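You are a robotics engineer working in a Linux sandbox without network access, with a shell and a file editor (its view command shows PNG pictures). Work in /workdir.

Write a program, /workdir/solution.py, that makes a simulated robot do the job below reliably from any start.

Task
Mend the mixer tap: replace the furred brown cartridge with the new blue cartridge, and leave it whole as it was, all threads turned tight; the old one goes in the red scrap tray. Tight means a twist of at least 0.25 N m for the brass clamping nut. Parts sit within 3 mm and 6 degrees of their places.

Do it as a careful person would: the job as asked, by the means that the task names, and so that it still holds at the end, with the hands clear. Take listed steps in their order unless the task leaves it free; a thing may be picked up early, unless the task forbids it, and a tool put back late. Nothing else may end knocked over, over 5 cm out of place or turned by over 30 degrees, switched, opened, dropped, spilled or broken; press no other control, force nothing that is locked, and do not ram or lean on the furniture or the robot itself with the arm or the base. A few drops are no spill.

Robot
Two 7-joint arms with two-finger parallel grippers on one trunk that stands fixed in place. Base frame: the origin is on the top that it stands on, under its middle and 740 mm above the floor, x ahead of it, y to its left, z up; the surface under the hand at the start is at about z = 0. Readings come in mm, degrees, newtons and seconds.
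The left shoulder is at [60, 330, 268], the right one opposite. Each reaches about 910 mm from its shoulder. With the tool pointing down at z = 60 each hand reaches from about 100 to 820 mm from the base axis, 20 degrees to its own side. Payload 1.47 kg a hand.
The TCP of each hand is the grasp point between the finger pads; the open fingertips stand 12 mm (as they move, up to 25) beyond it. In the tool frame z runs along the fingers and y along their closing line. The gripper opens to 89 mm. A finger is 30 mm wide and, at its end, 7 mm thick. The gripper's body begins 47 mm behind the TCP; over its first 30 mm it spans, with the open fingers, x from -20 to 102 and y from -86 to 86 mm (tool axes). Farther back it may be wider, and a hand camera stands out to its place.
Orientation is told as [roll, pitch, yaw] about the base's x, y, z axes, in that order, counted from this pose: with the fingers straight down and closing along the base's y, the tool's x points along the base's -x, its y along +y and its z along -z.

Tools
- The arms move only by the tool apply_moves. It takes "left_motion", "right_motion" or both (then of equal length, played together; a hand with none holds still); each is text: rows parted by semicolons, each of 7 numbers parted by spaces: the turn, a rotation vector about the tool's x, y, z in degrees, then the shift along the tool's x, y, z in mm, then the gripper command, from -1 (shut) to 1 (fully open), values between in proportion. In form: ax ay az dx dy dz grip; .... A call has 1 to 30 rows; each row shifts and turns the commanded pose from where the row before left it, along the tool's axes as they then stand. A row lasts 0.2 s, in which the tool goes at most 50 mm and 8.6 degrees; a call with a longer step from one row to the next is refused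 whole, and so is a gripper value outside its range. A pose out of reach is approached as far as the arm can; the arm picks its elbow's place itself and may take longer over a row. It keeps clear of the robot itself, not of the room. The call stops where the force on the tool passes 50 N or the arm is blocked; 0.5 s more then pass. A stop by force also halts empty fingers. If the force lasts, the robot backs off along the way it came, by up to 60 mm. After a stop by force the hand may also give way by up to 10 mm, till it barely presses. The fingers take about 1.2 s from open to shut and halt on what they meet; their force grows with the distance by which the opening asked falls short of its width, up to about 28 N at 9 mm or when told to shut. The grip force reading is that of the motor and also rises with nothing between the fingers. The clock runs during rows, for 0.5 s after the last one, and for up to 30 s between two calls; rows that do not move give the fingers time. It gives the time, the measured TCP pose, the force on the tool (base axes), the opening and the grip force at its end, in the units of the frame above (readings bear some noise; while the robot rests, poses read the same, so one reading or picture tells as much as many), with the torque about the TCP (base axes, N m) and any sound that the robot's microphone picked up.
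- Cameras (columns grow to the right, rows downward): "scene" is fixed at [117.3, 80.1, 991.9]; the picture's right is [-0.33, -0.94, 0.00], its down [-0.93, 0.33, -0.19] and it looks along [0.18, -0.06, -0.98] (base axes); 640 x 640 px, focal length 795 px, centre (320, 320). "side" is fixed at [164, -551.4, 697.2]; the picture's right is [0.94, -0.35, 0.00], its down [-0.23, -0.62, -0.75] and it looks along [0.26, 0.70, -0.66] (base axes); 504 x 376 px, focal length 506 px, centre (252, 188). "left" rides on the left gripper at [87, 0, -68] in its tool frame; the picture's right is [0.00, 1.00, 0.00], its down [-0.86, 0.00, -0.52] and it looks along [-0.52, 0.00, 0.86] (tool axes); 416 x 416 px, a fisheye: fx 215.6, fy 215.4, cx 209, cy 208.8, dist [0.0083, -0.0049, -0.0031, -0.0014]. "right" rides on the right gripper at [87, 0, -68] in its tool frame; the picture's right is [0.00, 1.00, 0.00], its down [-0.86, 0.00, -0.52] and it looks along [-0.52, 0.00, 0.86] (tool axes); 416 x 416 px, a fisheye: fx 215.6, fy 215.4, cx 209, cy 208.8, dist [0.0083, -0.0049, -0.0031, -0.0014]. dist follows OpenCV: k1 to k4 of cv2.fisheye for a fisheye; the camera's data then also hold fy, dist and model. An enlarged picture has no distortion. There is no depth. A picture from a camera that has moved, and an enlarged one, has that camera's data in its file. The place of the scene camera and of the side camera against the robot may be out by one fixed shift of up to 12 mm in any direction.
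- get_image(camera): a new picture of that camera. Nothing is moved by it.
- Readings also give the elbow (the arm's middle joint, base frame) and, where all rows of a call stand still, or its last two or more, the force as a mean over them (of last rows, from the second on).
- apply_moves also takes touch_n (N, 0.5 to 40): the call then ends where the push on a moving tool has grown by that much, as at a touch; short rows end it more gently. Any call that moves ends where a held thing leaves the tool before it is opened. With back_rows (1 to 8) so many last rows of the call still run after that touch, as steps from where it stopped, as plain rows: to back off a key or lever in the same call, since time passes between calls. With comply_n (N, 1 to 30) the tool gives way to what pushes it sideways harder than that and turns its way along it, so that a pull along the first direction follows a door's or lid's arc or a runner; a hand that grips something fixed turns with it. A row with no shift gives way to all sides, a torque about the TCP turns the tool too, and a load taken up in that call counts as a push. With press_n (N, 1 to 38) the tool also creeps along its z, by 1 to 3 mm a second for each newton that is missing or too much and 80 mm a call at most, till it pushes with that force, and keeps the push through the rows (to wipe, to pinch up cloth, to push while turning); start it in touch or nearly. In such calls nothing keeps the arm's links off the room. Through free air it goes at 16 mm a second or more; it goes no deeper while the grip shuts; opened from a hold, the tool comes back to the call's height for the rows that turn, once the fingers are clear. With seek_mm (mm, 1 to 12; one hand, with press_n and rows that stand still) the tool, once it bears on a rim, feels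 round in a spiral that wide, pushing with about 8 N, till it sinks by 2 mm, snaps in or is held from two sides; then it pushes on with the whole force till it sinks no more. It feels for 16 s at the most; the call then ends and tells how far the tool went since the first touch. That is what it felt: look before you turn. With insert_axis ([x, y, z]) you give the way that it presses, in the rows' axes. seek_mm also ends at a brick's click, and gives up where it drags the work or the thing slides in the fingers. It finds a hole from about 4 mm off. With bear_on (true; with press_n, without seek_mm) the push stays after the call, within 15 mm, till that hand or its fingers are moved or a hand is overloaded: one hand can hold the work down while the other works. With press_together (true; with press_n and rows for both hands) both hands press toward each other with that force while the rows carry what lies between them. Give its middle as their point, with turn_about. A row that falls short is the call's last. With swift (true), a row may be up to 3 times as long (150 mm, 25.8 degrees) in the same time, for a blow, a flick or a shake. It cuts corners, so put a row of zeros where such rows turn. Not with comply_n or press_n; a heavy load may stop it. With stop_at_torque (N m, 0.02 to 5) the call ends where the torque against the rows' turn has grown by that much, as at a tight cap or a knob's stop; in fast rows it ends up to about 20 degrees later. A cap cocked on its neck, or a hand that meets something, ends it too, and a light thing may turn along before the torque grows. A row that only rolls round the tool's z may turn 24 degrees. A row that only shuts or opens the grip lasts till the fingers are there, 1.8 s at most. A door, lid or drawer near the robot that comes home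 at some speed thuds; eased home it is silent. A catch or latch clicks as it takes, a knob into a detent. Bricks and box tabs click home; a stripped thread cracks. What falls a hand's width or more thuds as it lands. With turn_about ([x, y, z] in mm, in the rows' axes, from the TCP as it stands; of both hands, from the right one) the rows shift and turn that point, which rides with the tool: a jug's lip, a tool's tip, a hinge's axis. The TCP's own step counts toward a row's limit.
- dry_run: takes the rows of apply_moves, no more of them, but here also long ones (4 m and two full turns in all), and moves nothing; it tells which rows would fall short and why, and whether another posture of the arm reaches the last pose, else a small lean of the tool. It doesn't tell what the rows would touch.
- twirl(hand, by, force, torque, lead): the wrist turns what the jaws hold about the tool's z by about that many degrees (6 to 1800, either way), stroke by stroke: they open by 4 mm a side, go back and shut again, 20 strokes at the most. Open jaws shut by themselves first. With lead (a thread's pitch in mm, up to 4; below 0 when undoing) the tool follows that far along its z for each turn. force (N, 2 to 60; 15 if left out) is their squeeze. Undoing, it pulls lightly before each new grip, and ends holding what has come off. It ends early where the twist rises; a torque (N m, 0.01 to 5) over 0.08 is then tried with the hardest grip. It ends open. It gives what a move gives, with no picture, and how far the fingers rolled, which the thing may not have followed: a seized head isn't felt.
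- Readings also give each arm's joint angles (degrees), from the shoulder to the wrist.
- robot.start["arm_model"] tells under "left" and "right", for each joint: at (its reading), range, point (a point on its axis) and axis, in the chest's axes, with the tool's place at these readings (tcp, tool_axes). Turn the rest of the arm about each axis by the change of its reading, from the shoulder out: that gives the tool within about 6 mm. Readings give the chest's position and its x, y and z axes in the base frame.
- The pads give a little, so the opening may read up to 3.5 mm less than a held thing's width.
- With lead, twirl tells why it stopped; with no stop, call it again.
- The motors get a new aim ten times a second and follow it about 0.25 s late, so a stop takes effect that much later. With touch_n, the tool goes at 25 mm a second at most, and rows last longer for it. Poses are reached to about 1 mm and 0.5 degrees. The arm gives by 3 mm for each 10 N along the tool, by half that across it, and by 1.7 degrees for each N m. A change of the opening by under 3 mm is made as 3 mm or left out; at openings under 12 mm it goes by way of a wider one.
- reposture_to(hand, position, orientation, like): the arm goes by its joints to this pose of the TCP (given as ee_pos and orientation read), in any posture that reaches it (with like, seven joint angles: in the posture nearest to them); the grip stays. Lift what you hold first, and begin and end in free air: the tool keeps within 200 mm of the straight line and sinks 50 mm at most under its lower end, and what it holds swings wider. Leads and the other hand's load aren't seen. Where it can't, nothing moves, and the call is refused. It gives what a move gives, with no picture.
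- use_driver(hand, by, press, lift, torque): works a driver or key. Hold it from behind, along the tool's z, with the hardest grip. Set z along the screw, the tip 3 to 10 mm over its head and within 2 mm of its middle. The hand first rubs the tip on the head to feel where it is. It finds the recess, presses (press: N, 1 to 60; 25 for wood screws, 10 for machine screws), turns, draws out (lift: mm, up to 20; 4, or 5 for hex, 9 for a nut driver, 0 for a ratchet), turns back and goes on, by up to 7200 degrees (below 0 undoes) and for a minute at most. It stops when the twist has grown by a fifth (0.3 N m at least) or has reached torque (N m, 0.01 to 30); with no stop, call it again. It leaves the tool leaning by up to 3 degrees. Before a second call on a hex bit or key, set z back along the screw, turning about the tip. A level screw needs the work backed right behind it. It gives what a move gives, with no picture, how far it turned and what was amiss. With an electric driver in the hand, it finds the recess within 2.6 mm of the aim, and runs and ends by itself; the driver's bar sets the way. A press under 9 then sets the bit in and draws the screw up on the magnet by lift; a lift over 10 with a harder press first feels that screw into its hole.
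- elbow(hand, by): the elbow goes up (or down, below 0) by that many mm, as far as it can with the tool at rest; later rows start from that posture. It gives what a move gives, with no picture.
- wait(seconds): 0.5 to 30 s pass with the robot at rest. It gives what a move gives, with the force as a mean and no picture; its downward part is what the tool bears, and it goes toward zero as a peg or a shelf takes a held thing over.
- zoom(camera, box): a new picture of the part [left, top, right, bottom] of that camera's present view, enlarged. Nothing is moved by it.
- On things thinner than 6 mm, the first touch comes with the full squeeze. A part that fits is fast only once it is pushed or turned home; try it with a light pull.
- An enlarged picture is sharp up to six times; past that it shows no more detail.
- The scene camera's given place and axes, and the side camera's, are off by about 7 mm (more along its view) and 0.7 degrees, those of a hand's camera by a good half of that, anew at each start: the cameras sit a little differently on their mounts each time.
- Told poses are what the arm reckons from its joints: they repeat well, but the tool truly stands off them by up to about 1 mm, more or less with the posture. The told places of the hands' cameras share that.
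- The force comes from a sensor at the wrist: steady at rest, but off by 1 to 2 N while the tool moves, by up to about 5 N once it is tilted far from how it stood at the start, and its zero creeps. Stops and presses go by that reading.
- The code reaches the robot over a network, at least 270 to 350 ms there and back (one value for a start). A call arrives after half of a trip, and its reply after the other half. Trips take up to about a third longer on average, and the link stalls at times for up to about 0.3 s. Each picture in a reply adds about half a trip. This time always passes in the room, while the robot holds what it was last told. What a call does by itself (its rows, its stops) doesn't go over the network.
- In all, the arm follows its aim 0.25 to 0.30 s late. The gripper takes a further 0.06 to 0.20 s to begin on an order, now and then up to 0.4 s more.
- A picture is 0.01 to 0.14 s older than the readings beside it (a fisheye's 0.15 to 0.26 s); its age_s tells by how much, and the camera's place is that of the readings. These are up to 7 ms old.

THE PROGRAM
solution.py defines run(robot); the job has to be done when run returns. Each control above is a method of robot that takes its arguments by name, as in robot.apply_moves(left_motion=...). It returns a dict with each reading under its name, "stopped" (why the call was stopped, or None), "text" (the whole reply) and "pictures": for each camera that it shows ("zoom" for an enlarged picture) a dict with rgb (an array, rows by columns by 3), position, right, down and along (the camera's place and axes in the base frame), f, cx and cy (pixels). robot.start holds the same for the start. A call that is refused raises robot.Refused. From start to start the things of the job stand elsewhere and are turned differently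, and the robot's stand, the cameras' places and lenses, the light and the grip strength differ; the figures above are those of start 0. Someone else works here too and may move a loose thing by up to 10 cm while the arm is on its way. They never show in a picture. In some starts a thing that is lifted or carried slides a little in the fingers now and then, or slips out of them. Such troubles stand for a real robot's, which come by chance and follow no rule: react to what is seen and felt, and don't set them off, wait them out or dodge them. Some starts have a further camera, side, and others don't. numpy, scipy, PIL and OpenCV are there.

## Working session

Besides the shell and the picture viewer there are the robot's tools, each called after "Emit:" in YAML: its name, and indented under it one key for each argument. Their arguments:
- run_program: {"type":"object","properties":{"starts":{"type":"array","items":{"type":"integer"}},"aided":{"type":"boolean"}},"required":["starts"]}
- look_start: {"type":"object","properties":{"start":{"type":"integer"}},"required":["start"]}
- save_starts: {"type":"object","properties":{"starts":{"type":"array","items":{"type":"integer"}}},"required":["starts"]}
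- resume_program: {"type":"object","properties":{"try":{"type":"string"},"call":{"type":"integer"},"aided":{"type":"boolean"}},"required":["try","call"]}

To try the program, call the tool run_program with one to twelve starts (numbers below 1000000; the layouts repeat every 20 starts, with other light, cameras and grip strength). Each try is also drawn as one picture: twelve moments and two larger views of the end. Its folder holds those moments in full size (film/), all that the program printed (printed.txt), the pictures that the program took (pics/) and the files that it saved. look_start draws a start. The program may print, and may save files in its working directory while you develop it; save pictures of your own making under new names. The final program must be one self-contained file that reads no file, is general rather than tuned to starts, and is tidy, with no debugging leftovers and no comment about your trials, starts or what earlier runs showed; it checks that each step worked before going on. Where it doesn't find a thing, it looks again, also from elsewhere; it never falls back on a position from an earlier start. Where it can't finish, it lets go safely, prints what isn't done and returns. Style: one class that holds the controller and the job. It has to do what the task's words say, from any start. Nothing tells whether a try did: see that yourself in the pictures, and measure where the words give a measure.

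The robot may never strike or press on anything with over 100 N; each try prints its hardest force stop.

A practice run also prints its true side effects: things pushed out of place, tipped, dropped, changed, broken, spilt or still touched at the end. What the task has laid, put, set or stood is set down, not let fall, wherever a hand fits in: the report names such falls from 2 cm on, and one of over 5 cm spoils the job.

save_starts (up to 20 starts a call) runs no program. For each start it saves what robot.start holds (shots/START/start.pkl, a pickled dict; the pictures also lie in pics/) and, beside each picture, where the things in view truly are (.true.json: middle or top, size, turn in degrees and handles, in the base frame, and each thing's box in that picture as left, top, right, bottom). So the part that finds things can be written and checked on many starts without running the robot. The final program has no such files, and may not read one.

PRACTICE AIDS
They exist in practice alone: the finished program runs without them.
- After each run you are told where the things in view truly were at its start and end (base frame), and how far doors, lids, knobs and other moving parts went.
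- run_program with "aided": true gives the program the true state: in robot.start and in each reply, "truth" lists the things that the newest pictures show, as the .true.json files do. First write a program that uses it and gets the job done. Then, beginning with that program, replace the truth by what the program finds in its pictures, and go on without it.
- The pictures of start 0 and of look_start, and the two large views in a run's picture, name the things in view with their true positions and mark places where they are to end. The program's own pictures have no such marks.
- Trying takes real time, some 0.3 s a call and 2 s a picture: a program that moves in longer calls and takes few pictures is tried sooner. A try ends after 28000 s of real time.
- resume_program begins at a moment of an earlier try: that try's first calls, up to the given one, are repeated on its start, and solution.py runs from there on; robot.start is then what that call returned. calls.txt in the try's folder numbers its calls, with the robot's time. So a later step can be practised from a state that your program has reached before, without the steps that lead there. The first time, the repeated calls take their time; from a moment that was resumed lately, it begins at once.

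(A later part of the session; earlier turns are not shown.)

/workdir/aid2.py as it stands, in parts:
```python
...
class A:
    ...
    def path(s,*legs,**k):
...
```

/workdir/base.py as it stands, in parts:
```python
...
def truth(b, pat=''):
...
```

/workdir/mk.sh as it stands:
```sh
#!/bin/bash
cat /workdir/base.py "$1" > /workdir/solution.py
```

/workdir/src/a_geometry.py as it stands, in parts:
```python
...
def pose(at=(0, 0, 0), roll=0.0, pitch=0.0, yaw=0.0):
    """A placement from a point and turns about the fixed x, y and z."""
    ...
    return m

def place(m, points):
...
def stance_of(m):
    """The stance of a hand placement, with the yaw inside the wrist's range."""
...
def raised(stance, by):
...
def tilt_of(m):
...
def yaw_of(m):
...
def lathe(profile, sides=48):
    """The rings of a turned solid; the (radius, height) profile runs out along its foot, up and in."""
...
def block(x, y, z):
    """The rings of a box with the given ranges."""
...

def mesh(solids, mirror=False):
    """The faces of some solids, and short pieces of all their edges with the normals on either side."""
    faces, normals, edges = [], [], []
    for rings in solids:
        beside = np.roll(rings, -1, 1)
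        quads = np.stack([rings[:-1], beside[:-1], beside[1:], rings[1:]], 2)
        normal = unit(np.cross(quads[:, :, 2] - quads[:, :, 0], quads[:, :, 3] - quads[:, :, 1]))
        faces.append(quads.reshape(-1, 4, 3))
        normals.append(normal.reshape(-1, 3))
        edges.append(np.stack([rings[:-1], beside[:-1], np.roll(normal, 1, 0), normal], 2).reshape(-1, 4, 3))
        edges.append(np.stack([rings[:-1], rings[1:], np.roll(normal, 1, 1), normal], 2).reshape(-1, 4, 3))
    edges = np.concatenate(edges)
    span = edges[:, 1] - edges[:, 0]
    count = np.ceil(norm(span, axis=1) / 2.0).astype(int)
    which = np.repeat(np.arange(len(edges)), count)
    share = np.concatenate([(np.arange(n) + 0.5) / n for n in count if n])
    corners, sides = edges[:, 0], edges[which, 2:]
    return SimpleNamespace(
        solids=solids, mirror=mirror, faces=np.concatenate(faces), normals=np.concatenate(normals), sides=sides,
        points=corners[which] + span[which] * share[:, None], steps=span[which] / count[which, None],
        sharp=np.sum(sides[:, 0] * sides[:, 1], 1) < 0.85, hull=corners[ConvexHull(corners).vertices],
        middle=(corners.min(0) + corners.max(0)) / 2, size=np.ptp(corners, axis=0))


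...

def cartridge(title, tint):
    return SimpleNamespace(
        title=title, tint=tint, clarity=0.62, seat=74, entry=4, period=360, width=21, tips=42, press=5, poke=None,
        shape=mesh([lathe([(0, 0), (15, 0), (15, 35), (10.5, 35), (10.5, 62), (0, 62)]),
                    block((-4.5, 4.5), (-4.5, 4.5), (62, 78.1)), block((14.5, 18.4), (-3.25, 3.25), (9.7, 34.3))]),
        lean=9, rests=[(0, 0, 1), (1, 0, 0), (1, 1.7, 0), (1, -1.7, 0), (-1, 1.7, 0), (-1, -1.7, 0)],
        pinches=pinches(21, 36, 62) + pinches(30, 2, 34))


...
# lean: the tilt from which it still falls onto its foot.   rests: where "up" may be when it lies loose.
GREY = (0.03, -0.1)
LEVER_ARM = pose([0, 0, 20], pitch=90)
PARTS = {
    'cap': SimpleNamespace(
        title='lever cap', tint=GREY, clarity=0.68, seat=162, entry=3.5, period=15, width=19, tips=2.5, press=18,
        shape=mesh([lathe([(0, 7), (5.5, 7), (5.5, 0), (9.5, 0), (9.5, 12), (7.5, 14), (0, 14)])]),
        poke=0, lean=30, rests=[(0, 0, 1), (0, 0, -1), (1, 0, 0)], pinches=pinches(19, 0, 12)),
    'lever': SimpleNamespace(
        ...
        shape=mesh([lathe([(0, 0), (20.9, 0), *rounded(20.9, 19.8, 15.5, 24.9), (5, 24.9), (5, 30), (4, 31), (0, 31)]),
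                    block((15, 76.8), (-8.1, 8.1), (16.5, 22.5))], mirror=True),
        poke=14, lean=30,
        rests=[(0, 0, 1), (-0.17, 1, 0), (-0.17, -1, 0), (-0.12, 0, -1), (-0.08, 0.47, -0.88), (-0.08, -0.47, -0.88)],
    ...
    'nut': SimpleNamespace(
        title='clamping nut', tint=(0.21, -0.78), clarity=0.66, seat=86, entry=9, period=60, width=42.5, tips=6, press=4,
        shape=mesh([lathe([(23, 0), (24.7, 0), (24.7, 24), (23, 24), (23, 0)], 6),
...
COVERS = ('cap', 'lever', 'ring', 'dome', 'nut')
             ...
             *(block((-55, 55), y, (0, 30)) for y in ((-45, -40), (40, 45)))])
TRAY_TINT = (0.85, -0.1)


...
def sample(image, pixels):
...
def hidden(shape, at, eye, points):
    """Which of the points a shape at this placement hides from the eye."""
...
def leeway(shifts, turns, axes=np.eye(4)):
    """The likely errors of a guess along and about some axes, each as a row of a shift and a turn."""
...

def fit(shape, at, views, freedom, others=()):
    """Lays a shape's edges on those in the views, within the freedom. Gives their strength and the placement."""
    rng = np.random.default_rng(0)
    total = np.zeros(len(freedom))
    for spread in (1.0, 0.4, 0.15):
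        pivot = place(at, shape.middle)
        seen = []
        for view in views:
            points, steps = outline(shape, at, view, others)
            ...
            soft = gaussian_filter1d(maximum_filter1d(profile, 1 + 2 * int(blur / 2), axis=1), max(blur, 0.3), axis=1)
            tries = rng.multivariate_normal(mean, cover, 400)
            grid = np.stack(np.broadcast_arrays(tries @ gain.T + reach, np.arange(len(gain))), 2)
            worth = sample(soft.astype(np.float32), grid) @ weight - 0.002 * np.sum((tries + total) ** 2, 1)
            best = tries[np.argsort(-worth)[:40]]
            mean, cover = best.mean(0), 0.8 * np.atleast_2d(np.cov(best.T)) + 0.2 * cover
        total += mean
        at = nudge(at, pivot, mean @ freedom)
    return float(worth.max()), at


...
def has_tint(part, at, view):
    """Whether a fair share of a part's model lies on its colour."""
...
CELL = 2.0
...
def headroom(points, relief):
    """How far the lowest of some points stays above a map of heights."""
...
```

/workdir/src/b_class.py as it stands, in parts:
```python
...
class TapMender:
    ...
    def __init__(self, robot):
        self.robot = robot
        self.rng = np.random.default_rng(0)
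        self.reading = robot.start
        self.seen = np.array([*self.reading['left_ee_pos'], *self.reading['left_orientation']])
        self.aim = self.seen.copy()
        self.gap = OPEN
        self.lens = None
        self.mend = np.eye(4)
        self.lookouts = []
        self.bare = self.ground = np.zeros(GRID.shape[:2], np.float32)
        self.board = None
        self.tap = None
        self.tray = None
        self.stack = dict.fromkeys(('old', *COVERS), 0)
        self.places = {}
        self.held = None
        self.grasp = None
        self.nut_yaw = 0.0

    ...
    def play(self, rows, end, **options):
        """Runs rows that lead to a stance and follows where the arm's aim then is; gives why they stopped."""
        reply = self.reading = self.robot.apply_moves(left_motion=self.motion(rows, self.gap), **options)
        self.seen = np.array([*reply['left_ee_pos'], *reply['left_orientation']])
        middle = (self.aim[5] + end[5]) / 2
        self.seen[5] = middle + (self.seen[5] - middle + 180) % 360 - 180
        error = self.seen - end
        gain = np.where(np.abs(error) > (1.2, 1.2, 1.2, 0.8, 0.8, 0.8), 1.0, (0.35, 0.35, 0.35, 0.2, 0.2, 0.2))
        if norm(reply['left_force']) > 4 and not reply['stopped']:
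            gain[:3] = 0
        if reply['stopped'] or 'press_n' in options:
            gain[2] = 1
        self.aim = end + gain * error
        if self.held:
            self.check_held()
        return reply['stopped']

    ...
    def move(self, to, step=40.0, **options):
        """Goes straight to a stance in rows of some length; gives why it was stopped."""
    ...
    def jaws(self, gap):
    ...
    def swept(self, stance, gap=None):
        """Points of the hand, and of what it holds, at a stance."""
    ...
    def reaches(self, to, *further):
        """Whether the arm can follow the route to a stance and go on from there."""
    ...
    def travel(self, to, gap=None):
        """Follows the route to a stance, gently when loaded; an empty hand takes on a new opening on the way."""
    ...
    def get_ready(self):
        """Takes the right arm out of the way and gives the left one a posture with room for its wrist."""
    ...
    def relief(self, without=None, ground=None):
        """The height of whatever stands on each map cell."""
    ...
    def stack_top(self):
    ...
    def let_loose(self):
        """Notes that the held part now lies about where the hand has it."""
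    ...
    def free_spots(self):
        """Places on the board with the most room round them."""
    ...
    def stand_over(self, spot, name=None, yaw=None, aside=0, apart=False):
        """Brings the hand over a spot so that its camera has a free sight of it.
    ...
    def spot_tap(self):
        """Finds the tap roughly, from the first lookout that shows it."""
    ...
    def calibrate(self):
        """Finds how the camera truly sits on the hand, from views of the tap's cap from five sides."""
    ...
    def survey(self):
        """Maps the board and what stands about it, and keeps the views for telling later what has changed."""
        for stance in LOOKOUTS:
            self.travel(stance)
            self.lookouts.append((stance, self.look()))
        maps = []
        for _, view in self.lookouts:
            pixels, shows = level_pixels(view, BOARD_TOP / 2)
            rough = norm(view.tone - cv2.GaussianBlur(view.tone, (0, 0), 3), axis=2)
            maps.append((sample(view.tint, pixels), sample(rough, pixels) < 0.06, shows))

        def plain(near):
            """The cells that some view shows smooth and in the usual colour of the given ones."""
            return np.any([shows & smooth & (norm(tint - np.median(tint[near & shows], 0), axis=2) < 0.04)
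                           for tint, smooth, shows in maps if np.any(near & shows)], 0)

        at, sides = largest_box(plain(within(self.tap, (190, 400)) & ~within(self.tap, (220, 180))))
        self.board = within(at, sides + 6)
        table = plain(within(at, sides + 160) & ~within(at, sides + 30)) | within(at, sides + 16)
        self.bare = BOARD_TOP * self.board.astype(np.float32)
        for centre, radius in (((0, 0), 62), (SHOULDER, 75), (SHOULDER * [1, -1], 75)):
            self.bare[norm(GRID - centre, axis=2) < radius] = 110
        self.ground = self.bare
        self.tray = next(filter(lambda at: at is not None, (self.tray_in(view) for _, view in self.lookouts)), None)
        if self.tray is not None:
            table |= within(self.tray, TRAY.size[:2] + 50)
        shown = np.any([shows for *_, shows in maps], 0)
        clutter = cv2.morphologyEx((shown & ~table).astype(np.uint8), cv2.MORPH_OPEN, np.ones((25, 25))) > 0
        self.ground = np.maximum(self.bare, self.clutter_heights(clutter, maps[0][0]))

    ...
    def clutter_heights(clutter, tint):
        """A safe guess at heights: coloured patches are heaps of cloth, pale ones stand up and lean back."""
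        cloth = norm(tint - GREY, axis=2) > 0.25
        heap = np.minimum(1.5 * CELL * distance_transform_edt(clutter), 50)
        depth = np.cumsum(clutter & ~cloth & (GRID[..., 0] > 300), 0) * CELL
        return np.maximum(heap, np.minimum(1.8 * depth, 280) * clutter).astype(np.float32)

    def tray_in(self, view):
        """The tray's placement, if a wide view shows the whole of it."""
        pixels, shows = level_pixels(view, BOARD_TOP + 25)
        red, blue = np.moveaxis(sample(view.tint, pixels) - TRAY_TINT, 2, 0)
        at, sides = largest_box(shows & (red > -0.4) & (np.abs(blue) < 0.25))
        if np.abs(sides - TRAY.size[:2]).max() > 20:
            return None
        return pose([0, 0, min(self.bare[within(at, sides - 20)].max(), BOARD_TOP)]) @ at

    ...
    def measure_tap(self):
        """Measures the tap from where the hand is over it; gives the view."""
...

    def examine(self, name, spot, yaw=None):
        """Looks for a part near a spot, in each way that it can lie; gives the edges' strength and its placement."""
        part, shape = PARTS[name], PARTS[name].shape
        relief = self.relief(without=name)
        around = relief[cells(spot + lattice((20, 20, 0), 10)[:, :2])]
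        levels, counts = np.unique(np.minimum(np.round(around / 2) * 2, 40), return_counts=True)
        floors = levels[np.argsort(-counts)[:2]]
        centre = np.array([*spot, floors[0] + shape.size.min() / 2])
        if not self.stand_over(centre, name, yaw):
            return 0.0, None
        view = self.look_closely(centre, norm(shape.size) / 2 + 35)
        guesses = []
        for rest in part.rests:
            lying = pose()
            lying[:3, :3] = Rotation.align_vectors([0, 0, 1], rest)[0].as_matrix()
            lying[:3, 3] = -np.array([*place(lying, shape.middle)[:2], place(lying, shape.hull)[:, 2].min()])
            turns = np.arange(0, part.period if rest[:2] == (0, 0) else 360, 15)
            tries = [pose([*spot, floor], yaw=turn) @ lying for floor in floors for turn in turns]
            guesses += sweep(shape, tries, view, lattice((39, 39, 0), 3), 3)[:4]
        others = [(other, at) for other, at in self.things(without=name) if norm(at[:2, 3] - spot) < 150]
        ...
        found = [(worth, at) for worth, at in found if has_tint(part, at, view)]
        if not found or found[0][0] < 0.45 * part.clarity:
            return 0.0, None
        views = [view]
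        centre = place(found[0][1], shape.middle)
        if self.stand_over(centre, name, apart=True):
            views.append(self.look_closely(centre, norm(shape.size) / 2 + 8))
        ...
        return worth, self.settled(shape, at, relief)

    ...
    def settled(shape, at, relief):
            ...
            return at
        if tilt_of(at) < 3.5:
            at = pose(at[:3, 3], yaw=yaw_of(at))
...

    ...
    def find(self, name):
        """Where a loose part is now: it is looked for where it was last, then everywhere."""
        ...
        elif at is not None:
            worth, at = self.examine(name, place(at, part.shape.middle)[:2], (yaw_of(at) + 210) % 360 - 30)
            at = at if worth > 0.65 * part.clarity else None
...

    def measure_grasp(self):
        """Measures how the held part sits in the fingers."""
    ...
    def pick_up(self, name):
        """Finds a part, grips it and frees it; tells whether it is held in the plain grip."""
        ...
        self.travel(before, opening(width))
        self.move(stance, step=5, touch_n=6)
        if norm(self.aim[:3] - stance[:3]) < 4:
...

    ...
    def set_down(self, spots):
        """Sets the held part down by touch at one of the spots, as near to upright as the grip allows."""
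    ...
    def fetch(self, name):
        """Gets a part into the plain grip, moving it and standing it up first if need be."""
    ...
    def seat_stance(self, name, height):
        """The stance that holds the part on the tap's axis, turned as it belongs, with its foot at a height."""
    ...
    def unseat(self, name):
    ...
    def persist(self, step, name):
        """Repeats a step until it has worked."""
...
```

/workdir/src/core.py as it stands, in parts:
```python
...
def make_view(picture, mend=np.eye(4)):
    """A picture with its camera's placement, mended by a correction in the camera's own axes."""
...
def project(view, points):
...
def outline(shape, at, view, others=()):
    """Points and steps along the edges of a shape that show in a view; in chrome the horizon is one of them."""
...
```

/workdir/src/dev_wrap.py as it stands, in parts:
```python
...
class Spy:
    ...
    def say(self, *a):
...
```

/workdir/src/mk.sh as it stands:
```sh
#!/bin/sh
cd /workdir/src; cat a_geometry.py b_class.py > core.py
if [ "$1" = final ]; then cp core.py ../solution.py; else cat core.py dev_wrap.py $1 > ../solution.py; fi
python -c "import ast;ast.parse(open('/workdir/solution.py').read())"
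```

```bash
cd /workdir/src; cat > dd.py <<'E'
import sys,pickle,glob,time; sys.path.insert(0,'/workdir')
from tools_mont import mont
from core import *
np.set_printoptions(suppress=True,precision=1,linewidth=220)
_c={}
def load(d):
    if d not in _c: _c[d]=pickle.load(open(d+'/log.pkl','rb'))
    return _c[d]
def shots(d,tag=''): return [s for s in load(d)[1] if s['tags'] and s['tags'][-1].startswith(tag)]
def shot(d,n): return [s for s in load(d)[1] if s['n']==n][0]
def view(d,s):
    p=dict(s['cam']); p['rgb']=cv2.imread(d+'/'+s['file'])[...,::-1].copy(); v=make_view(p,s['mend']); v.bgr=p['rgb'][...,::-1].copy(); return v
def draw(v,items,scale=1,others=()):
    im=cv2.resize(v.bgr,None,fx=scale,fy=scale,interpolation=cv2.INTER_CUBIC)
    for sh,at in items:
        P,S=outline(sh,at,v,others)
        for u in project(v,P): cv2.circle(im,tuple(int(round(q*16)) for q in (u+0.5)*scale-0.5),12,(255,0,255),-1,cv2.LINE_AA,4)
    return im
def runs(p): return sorted(glob.glob('/workdir/runs/'+p))
E
cd /workdir; python tools_mont.py v/a.png 4 416 runs/019_start7/03[3-7]*examine-lever.png; python - <<'E'
import numpy as np,cv2
ims=[]
for d in ('019_start5','019_start7'):
    m=np.load(f'runs/{d}/maps.npz'); ims.append(cv2.applyColorMap(np.clip(np.sqrt(m['ground'])*15,0,255).astype(np.uint8),cv2.COLORMAP_JET)[::-1,::-1])
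cv2.imwrite('v/b.png',np.hstack(ims))
E
grep -c . runs/019_start5/log.txt; grep "touch_n': 4\|END" runs/019_start[57]/log.txt | cut -c1-150
```

```text
172
runs/019_start5/log.txt: 196      . {'touch_n': 4} [304.4, 184.3, 143.4] [0.6, 0.2, -4.2] F [1.0, 0.1, -0.5] Tz 0.0 gap 20.9 the force on the tool cha
runs/019_start5/log.txt: 222      . {'touch_n': 4} [304.2, 183.4, 121.0] [0.2, -0.2, -102.7] F [2.6, 1.5, -1.3] Tz -0.03 gap 42.5 the force on the too
runs/019_start5/log.txt: 298      . {'touch_n': 4} [305.4, 183.6, 148.0] [0.2, -0.5, -0.3] F [-0.2, 0.1, -0.5] Tz -0.01 gap 54.0 the force on the tool
runs/019_start5/log.txt: 306      . {'touch_n': 4} [305.2, 184.2, 121.6] [0.4, -0.3, 0.2] F [-0.1, 0.3, 0.6] Tz 0.0 gap 54.0 the force on the tool cha
runs/019_start5/log.txt: 332      . {'touch_n': 4} [303.4, 184.4, 148.6] [-0.2, -0.3, 0.1] F [0.0, -0.6, 0.1] Tz -0.01 gap 35.5 the force on the tool 
runs/019_start5/log.txt: 358      . {'touch_n': 4} [303.8, 184.4, 166.7] [0.2, -1.3, 0.7] F [-0.1, -0.1, -0.1] Tz 0.0 gap 41.5 the force on the tool c
runs/019_start5/log.txt: 384      . {'touch_n': 4} [304.2, 183.9, 190.0] [0.3, -0.2, 0.4] F [0.3, 0.0, 0.5] Tz -0.01 gap 18.7 the force on the tool ch
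runs/019_start5/log.txt: 401  END t 701.4 cpu 38
runs/019_start7/log.txt: 201      . {'touch_n': 4} [254.5, 85.1, 141.7] [-0.2, 0.5, 2.1] F [0.2, 0.0, 1.2] Tz -0.01 gap 20.8 the force on the tool cha
runs/019_start7/log.txt: 227      . {'touch_n': 4} [254.1, 85.3, 123.8] [0.4, -0.3, -102.5] F [-0.2, 0.1, 1.3] Tz 0.0 gap 42.4 the force on the tool c
runs/019_start7/log.txt: 293      . {'touch_n': 4} [253.2, 85.2, 121.7] [0.1, -0.6, 0.3] F [0.3, 0.0, 0.9] Tz 0.0 gap 54.4 the force on the tool chang
runs/019_start7/log.txt: 319      . {'touch_n': 4} [252.6, 84.5, 163.0] [0.7, 0.0, 0.5] F [1.9, 0.6, 0.2] Tz 0.02 gap 36.0 the force on the tool chang
runs/019_start7/log.txt: 327      . {'touch_n': 4} [253.9, 84.1, 149.9] [0.3, 0.2, 0.0] F [0.0, 0.0, 1.5] Tz 0.02 gap 36.0 the force on the tool chang
runs/019_start7/log.txt: 389      . {'touch_n': 4} [254.3, 84.0, 178.0] [0.2, -1.0, 16.4] F [-0.8, 0.5, 1.0] Tz 0.0 gap 41.5 the force on the tool cha
runs/019_start7/log.txt: 397      . {'touch_n': 4} [254.1, 84.2, 177.4] [0.6, -1.3, 16.4] F [0.1, 0.2, -0.4] Tz 0.02 gap 41.5 the force on the tool ch
runs/019_start7/log.txt: 405      . {'touch_n': 4} [254.5, 84.3, 178.0] [0.3, -1.0, 16.4] F [-1.0, 0.1, 0.8] Tz 0.01 gap 41.5 the force on the tool ch
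runs/019_start7/log.txt: 413      . {'touch_n': 4} [254.0, 84.7, 167.4] [0.8, -1.0, 16.4] F [0.6, 0.5, 1.7] Tz 0.0 gap 41.5 the force on the tool chan
runs/019_start7/log.txt: 439      . {'touch_n': 4} [254.6, 84.7, 189.6] [0.7, -0.3, 0.2] F [0.8, 0.4, 1.7] Tz 0.01 gap 18.8 the force on the tool chan
runs/019_start7/log.txt: 456  END t 737.8 cpu 52
```

View /workdir/v/a.png

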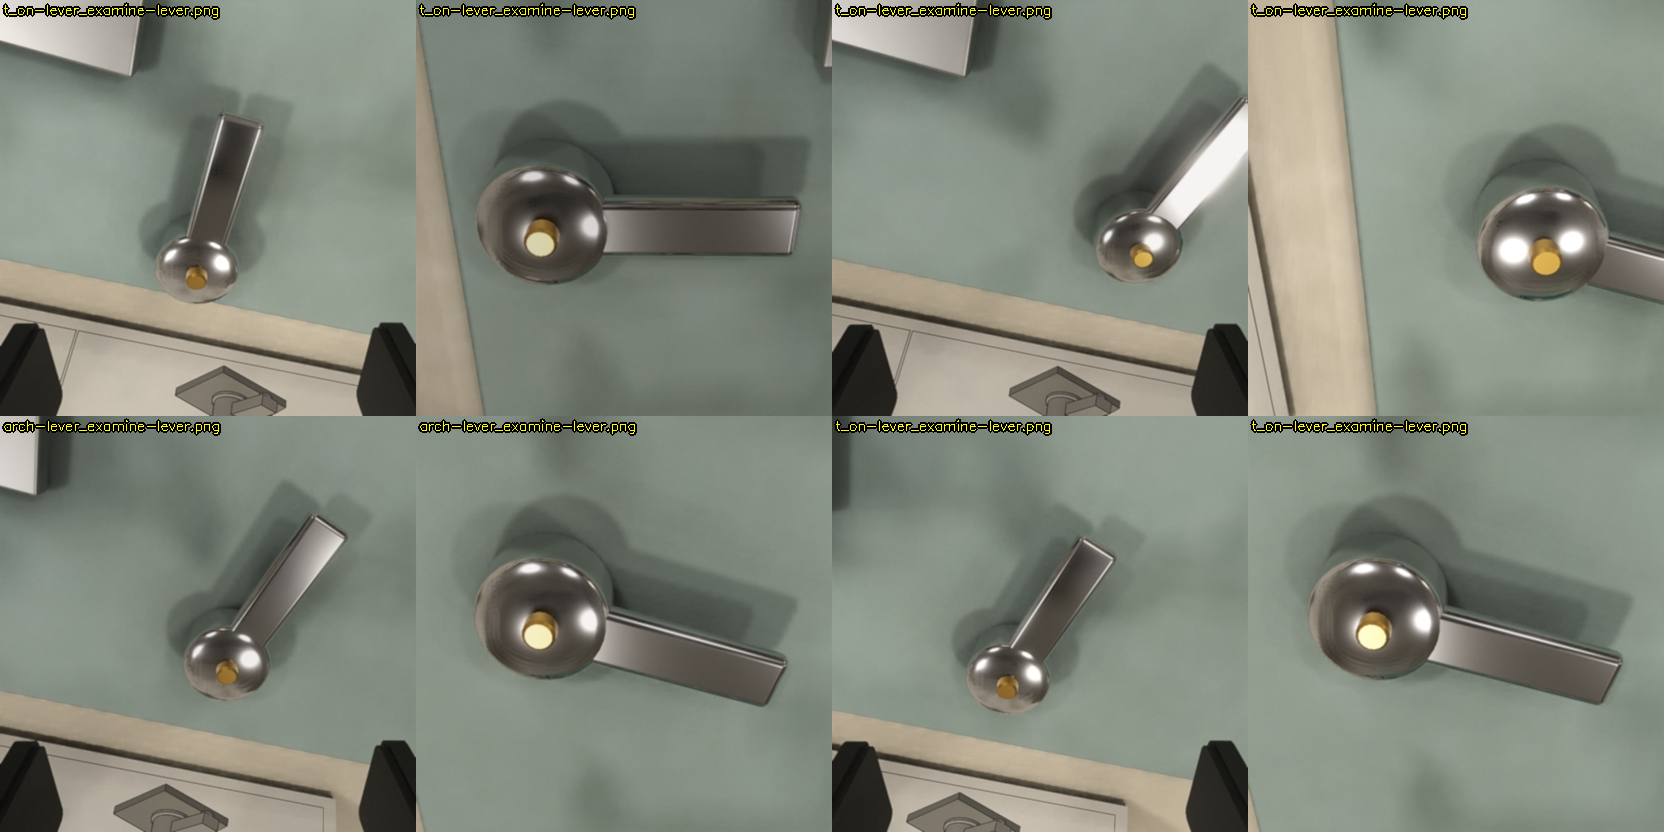

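View /workdir/v/b.png

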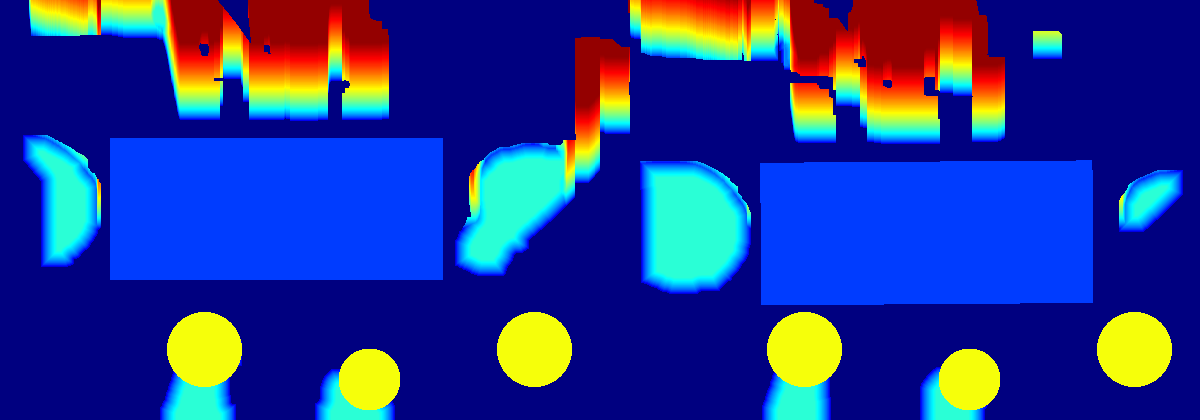

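```bash
cd /workdir/src; cat > ed.py <<'E'
def sub(path, *pairs):
    s=open(path).read()
    for a,b in zip(pairs[::2],pairs[1::2]):
        assert s.count(a)==1,(s.count(a),a)
        s=s.replace(a,b)
    open(path,'w').write(s)
E
python - <<'E'
from ed import sub
sub('a_geometry.py',
'''def mesh(solids, mirror=False):
    """The faces of some solids, and short pieces of all their edges with the normals on either side."""''',
'''def mesh(solids, mirror=False, mark=None):
    """The faces of some solids, and short pieces of all their edges with the normals on either side.

    A mirror is chrome; a mark is the (points, tint) of a small patch of another colour."""''',
'''        solids=solids, mirror=mirror, faces=np.concatenate(faces), normals=np.concatenate(normals), sides=sides,
        points=''','''        solids=solids, mirror=mirror, mark=mark, faces=np.concatenate(faces), normals=np.concatenate(normals),
        sides=sides, points=''',
'''block((14.5, 18.4), (-3.25, 3.25), (9.7, 34.3))]),''',
'''block((14.5, 18.4), (-3.25, 3.25), (9.7, 34.3))],
                   mark=(np.array([(16.7, 0, 34.4), (18.5, 0, 30), (18.5, 0, 24)]), RED)),''',
'''(16.5, 22.5))], mirror=True),''','''(16.5, 22.5))],
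                   mirror=True, mark=(lathe([(2, 31.1), (5.1, 28.5)], 6).reshape(-1, 3), BRASS)),''',
'''GREY = (0.03, -0.1)
''','',
'''def cartridge(title, tint):''','''GREY, BRASS, RED = (0.03, -0.1), (0.21, -0.78), (0.85, -0.1)


def cartridge(title, tint):''',
"tint=(0.21, -0.78), clarity","tint=BRASS, clarity",
'''TRAY_TINT = (0.85, -0.1)
''','',
'''    return float(worth.max()), at
''','''    return float(worth.max()) + 0.12 * mark_shows(shape, at, views), at
''',
'''def fit(shape, at, views''','''def mark_shows(shape, at, views):
    """The share of a shape's mark that is seen where it should be."""
    if shape.mark is None:
        return 0.0
    points, hits = place(at, shape.mark[0]), []
    for view in views:
        open_to_view = ~hidden(shape, at, view.at[:3, 3], points)
        hits += list((norm(sample(view.tint, project(view, points)[None])[0] - shape.mark[1], axis=1) < 0.45)[open_to_view])
    return sum(hits) / max(len(hits), 1)


def fit(shape, at, views''')
sub('b_class.py','TRAY_TINT','RED',
'''        clutter = cv2.morphologyEx((shown & ~table).astype(np.uint8), cv2.MORPH_OPEN, np.ones((25, 25))) > 0
''','''        clutter = cv2.morphologyEx((shown & ~table).astype(np.uint8), cv2.MORPH_OPEN, np.ones((21, 21)))
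        clutter = (cv2.morphologyEx(clutter, cv2.MORPH_CLOSE, np.ones((21, 61))) > 0) & ~self.board
''',
'''        cloth = norm(tint - GREY, axis=2) > 0.25
        heap = np.minimum(1.5 * CELL * distance_transform_edt(clutter), 50)
''','''        cloth = cv2.morphologyEx((norm(tint - GREY, axis=2) > 0.25).astype(np.uint8), cv2.MORPH_OPEN, np.ones((21, 21)))
        cloth = distance_transform_edt(1 - cloth) * CELL < 40
        heap = np.minimum(1.5 * CELL * distance_transform_edt(clutter), 90)
''',
'''    def examine(self, name, spot, yaw=None):''','''    def examine(self, name, spot, yaw=180.0):''',
'''        if not self.stand_over(centre, name, yaw):''','''        if not self.stand_over(centre, name, yaw % 360 - 180 if yaw % 360 > 150 else yaw % 360 + 180):''',
'''            turns = np.arange(0, part.period if rest[:2] == (0, 0) else 360, 15)''','''            turns = yaw + np.arange(0, part.period if rest[:2] == (0, 0) else 360, 15)''',
'''[:2], (yaw_of(at) + 210) % 360 - 30)''','''[:2], yaw_of(at))''',
'''if tilt_of(at) < 3.5:''','''if tilt_of(at) < 5:''',
'''        if not found or found[0][0] < 0.45 * part.clarity:
            return 0.0, None
        views = [view]
        centre = place(found[0][1], shape.middle)
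''','''        if not found or found[0][0] < 0.45 * part.clarity:
            return 0.0, None
        views = [view]
        centre = place(found[0][1], shape.middle)
''',
'''        self.move(stance, step=5, touch_n=6)''','''        self.move(stance, step=5, touch_n=5)''')
sub('b_class.py','''yaw % 360 - 180 if yaw % 360 > 150 else yaw % 360 + 180)''','''stance_of(pose(yaw=yaw + 180))[5])''')
E
python - <<'E'
import pickle
print({s:pickle.load(open(f'/workdir/shots/{s}/start.pkl','rb'))['left_ee_pos'][0] for s in range(20)})
E
cat > m_test1.py <<'E'

X0 = XTABLE
PLAN = {0: 'S1', 1: 'S2', 2: 'S3', 3: ['cap', 'lever'], 4: ['new', 'lever'], 6: ['lever', 'dome'], 8: ['cap', 'nut'], 9: ['ring', 'nut'], 10: ['cap', 'dome'], 11: ['lever', 'nut'], 19: ['new', 'cap', 'lever'], 13: ['lever', 'dome']}
_best_lean = best_lean
FLIP = [False]
def best_lean(part, grasp, width):
    if not FLIP[0]: return _best_lean(part, grasp, width)
    F = pose(roll=180)
    return _best_lean(SimpleNamespace(shape=SimpleNamespace(hull=place(F, part.shape.hull), middle=place(F, part.shape.middle)), lean=12), grasp @ F, width)


def tumble(job, name, rng):
    spy = job.robot
    def invert(name):
        FLIP[0] = True
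        try: job.pick_up(name); job.set_down(job.free_spots())
        finally: FLIP[0] = False
    def drop(name):
        job.fetch(name); spy.say('== FETCHED', name)
        spot = job.free_spots()[0]
        for yaw in (135, 180, 90, 225, 45):
            st = np.array([*spot, 0, 0, rng.uniform(35, 70), yaw]); st[2] = 10 + rng.uniform(50, 90) - job.swept(st)[:, 2].min()
            if headroom(job.swept(st, 89), job.relief()) > 10 and job.reaches(st): break
        job.travel(st); job.let_loose(); job.jaws(89); spy.wait(seconds=2); spy.say('== DROPPED', name, spy.truth[name]['centre'], spy.truth[name]['tilt'])
    if name not in ('new', 'ring'):
        for k in range(2): job.persist(invert, name); spy.say('== INVERT', name, spy.truth[name]['centre'], spy.truth[name]['tilt'])
    else: job.persist(drop, name)
    job.persist(drop, name)
    job.persist(job.take_off, name); spy.say('== PARKED', name, spy.truth[name]['centre'], spy.truth[name]['tilt'])


def offsets(job, name, mode):
    part = PARTS[name]; job.fetch(name); top = job.stack_top(); spy = job.robot
    for aside in ((1.3, 0), (0, -1.3), (-1.3, 0), (0, 2.2), (-2.2, 0)):
        job.travel(job.seat_stance(name, top + 25)); job.measure_grasp(); job.measure_tap()
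        shift = np.array([*aside, 0, 0, 0, 0]); seated = job.seat_stance(name, part.seat) + shift
        job.move(job.seat_stance(name, top + 5) + shift, step=12); e = job.seen[:2] - seated[:2] + aside
        job.move(raised(seated, -4), step=3, touch_n=4); h = [job.aim[2] - seated[2]]
        if h[0] > part.entry:
            if mode == 'S1': job.play([[0] * 6] * 5, job.aim, press_n=8)
            if mode == 'S2': job.play([[0] * 6] * 5, job.aim, press_n=6, comply_n=2)
            if mode == 'S3': job.move(raised(seated, -4), step=1.5, touch_n=12)
            h.append(job.aim[2] - seated[2]); F = job.reading['left_force']
            if h[1] < h[0] - 3 and h[1] > part.entry: job.move(raised(job.aim, -h[1] - 4), step=3, touch_n=4); h.append(job.aim[2] - seated[2])
            h = (np.array(h), F, 'moved', job.seen[:2] - seated[:2], 'ori', job.seen[3:] - seated[3:], 'tilt', spy.truth[name]['tilt'])
        spy.say('== OFFSET', mode, name, e, h)
        job.move(raised(job.aim, 8), step=3)
    job.set_down(job.free_spots())


def MAIN(job):
    plan = PLAN[min(X0, key=lambda s: abs(X0[s] - job.aim[0]))]; rng = np.random.default_rng(int(job.aim[0] * 10))
    job.get_ready(); job.spot_tap(); job.calibrate(); job.survey(); job.find('new')
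    for name in ('new', *COVERS, 'old'):
        if not plan: break
        job.unseat(name)
        try:
            if isinstance(plan, str):
                if name != 'new': job.persist(lambda n: offsets(job, n, plan), name)
            elif name in plan: plan.remove(name); tumble(job, name, rng)
            elif name != 'new': job.persist(job.take_off, name)
        except RuntimeError: print('GAVE UP', name)
    job.move(raised(job.aim, 100))
E
python - <<'E'
import pickle
t={s:pickle.load(open(f'/workdir/shots/{s}/start.pkl','rb'))['left_ee_pos'][0] for s in (0,1,2,3,4,6,8,9,10,11,13,19)}
s=open('/workdir/src/m_test1.py').read().replace('XTABLE',repr(t)); open('/workdir/src/m_test1.py','w').write(s)
E
./mk.sh m_test1.py
cat > o2.py <<'E'
from dd import *
for d in runs('019*'):
  for s in shots(d,'examine-lever')+shots(d,'measure_grasp-lever')+shots(d,'measure_grasp-new')+shots(d,'examine-new'):
    n=s['tags'][-1].split('-')[1]; v=view(d,s); t=s['truth'][n]; P=PARTS[n].shape
    at=pose(t['centre'],yaw=t['yaw']-90)@pose(-P.middle); w,at=fit(P,at,[v],leeway((2,2,1),(1,1,2)))
    pts=place(at,P.mark[0]); vis=~hidden(P,at,v.at[:3,3],pts)
    print(n,s['n'],round(w,2),round(mark_shows(P,at,[v]),2),np.round(sample(v.tint,project(v,pts)[None])[0][vis].mean(0),2).tolist(),has_tint(PARTS[n],at,v))
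E
python o2.py
```

```text
{0: 374.3, 1: 381.5, 2: 369.7, 3: 397.5, 4: 314.2, 5: 209.3, 6: 306.3, 7: 346.4, 8: 360.7, 9: 375.2, 10: 321.7, 11: 351.8, 12: 375.4, 13: 366.6, 14: 385.0, 15: 238.4, 16: 376.8, 17: 388.8, 18: 394.3, 19: 383.0}
lever 342 0.62 0.89 [0.23000000417232513, -0.6600000262260437] True
lever 345 0.59 0.67 [0.05999999865889549, -0.4099999964237213] True
lever 62 0.7 1.0 [0.25999999046325684, -0.7099999785423279] True
lever 354 0.63 0.89 [0.23999999463558197, -0.699999988079071] True
new 192 0.71 1.0 [1.0800000429153442, -0.10999999940395355] True
new 27 0.79 1.0 [1.0, -0.03999999910593033] True
new 30 0.84 1.0 [0.75, -0.07999999821186066] True
new 181 0.89 1.0 [0.949999988079071, -0.07999999821186066] True
new 184 0.75 0.33 [0.4300000071525574, -0.05999999865889549] True
lever 337 0.57 0.89 [0.23999999463558197, -0.6299999952316284] True
lever 340 0.56 0.22 [0.07999999821186066, -0.2800000011920929] True
lever 350 0.56 0.78 [0.18000000715255737, -0.5600000023841858] True
lever 353 0.66 0.78 [0.1899999976158142, -0.5799999833106995] True
lever 358 0.55 0.8 [0.2199999988079071, -0.6000000238418579] True
lever 361 0.55 0.2 [0.07999999821186066, -0.27000001072883606] True
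lever 372 0.62 0.9 [0.23999999463558197, -0.6000000238418579] True
lever 375 0.54 0.2 [0.07000000029802322, -0.25999999046325684] True
lever 61 0.63 1.0 [0.25999999046325684, -0.7099999785423279] True
lever 385 0.61 0.89 [0.25999999046325684, -0.6899999976158142] True
lever 393 0.63 0.89 [0.25, -0.6899999976158142] True
lever 401 0.58 0.89 [0.25999999046325684, -0.7099999785423279] True
lever 409 0.63 0.89 [0.25999999046325684, -0.6800000071525574] True
new 197 0.65 1.0 [1.090000033378601, -0.09000000357627869] True
new 26 0.79 1.0 [0.9100000262260437, -0.07999999821186066] True
new 29 0.82 1.0 [0.8299999833106995, -0.03999999910593033] True
new 186 0.81 1.0 [0.8500000238418579, -0.09000000357627869] True
new 189 0.82 1.0 [0.8299999833106995, -0.05000000074505806] True
```

```bash
cd /workdir; ls; ls runs | tail -20; wc -l src/*.py solution.py; cat src/m_test1.py
```

```text
aid1.py
aid2.py
base.py
dev
e1.py
e10.py
e11.py
e12.py
e13.py
e2.py
e3.py
e4.py
e5.py
e6.py
e7.py
e8.py
e9.py
mk.sh
pics
runs
shots
solution.py
src
start0
tools_mont.py
v
015_start1
015_start2
015_start3
015_start4
016_start10
016_start11
016_start12
016_start13
016_start14
016_start15
016_start2
016_start5
016_start6
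016_start7
016_start8
016_start9
017_start7
018_start7
019_start5
019_start7
   525 src/a_geometry.py
   759 src/b_class.py
  1284 src/core.py
    19 src/dd.py
   110 src/dev_wrap.py
     6 src/ed.py
    63 src/m_test1.py
    21 src/o1.py
     7 src/o2.py
  1457 solution.py
  4251 total

X0 = {0: 374.3, 1: 381.5, 2: 369.7, 3: 397.5, 4: 314.2, 6: 306.3, 8: 360.7, 9: 375.2, 10: 321.7, 11: 351.8, 13: 366.6, 19: 383.0}
PLAN = {0: 'S1', 1: 'S2', 2: 'S3', 3: ['cap', 'lever'], 4: ['new', 'lever'], 6: ['lever', 'dome'], 8: ['cap', 'nut'], 9: ['ring', 'nut'], 10: ['cap', 'dome'], 11: ['lever', 'nut'], 19: ['new', 'cap', 'lever'], 13: ['lever', 'dome']}
_best_lean = best_lean
FLIP = [False]
def best_lean(part, grasp, width):
    if not FLIP[0]: return _best_lean(part, grasp, width)
    F = pose(roll=180)
    return _best_lean(SimpleNamespace(shape=SimpleNamespace(hull=place(F, part.shape.hull), middle=place(F, part.shape.middle)), lean=12), grasp @ F, width)


def tumble(job, name, rng):
    spy = job.robot
    def invert(name):
        FLIP[0] = True
        try: job.pick_up(name); job.set_down(job.free_spots())
        finally: FLIP[0] = False
    def drop(name):
        job.fetch(name); spy.say('== FETCHED', name)
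        spot = job.free_spots()[0]
        for yaw in (135, 180, 90, 225, 45):
            st = np.array([*spot, 0, 0, rng.uniform(35, 70), yaw]); st[2] = 10 + rng.uniform(50, 90) - job.swept(st)[:, 2].min()
            if headroom(job.swept(st, 89), job.relief()) > 10 and job.reaches(st): break
        job.travel(st); job.let_loose(); job.jaws(89); spy.wait(seconds=2); spy.say('== DROPPED', name, spy.truth[name]['centre'], spy.truth[name]['tilt'])
    if name not in ('new', 'ring'):
        for k in range(2): job.persist(invert, name); spy.say('== INVERT', name, spy.truth[name]['centre'], spy.truth[name]['tilt'])
    else: job.persist(drop, name)
    job.persist(drop, name)
    job.persist(job.take_off, name); spy.say('== PARKED', name, spy.truth[name]['centre'], spy.truth[name]['tilt'])


def offsets(job, name, mode):
    part = PARTS[name]; job.fetch(name); top = job.stack_top(); spy = job.robot
    for aside in ((1.3, 0), (0, -1.3), (-1.3, 0), (0, 2.2), (-2.2, 0)):
        job.travel(job.seat_stance(name, top + 25)); job.measure_grasp(); job.measure_tap()
        shift = np.array([*aside, 0, 0, 0, 0]); seated = job.seat_stance(name, part.seat) + shift
        job.move(job.seat_stance(name, top + 5) + shift, step=12); e = job.seen[:2] - seated[:2] + aside
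        job.move(raised(seated, -4), step=3, touch_n=4); h = [job.aim[2] - seated[2]]
        if h[0] > part.entry:
            if mode == 'S1': job.play([[0] * 6] * 5, job.aim, press_n=8)
            if mode == 'S2': job.play([[0] * 6] * 5, job.aim, press_n=6, comply_n=2)
            if mode == 'S3': job.move(raised(seated, -4), step=1.5, touch_n=12)
            h.append(job.aim[2] - seated[2]); F = job.reading['left_force']
            if h[1] < h[0] - 3 and h[1] > part.entry: job.move(raised(job.aim, -h[1] - 4), step=3, touch_n=4); h.append(job.aim[2] - seated[2])
            h = (np.array(h), F, 'moved', job.seen[:2] - seated[:2], 'ori', job.seen[3:] - seated[3:], 'tilt', spy.truth[name]['tilt'])
        spy.say('== OFFSET', mode, name, e, h)
        job.move(raised(job.aim, 8), step=3)
    job.set_down(job.free_spots())


def MAIN(job):
    plan = PLAN[min(X0, key=lambda s: abs(X0[s] - job.aim[0]))]; rng = np.random.default_rng(int(job.aim[0] * 10))
    job.get_ready(); job.spot_tap(); job.calibrate(); job.survey(); job.find('new')
    for name in ('new', *COVERS, 'old'):
        if not plan: break
        job.unseat(name)
        try:
            if isinstance(plan, str):
                if name != 'new': job.persist(lambda n: offsets(job, n, plan), name)
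            elif name in plan: plan.remove(name); tumble(job, name, rng)
            elif name != 'new': job.persist(job.take_off, name)
        except RuntimeError: print('GAVE UP', name)
    job.move(raised(job.aim, 100))
```

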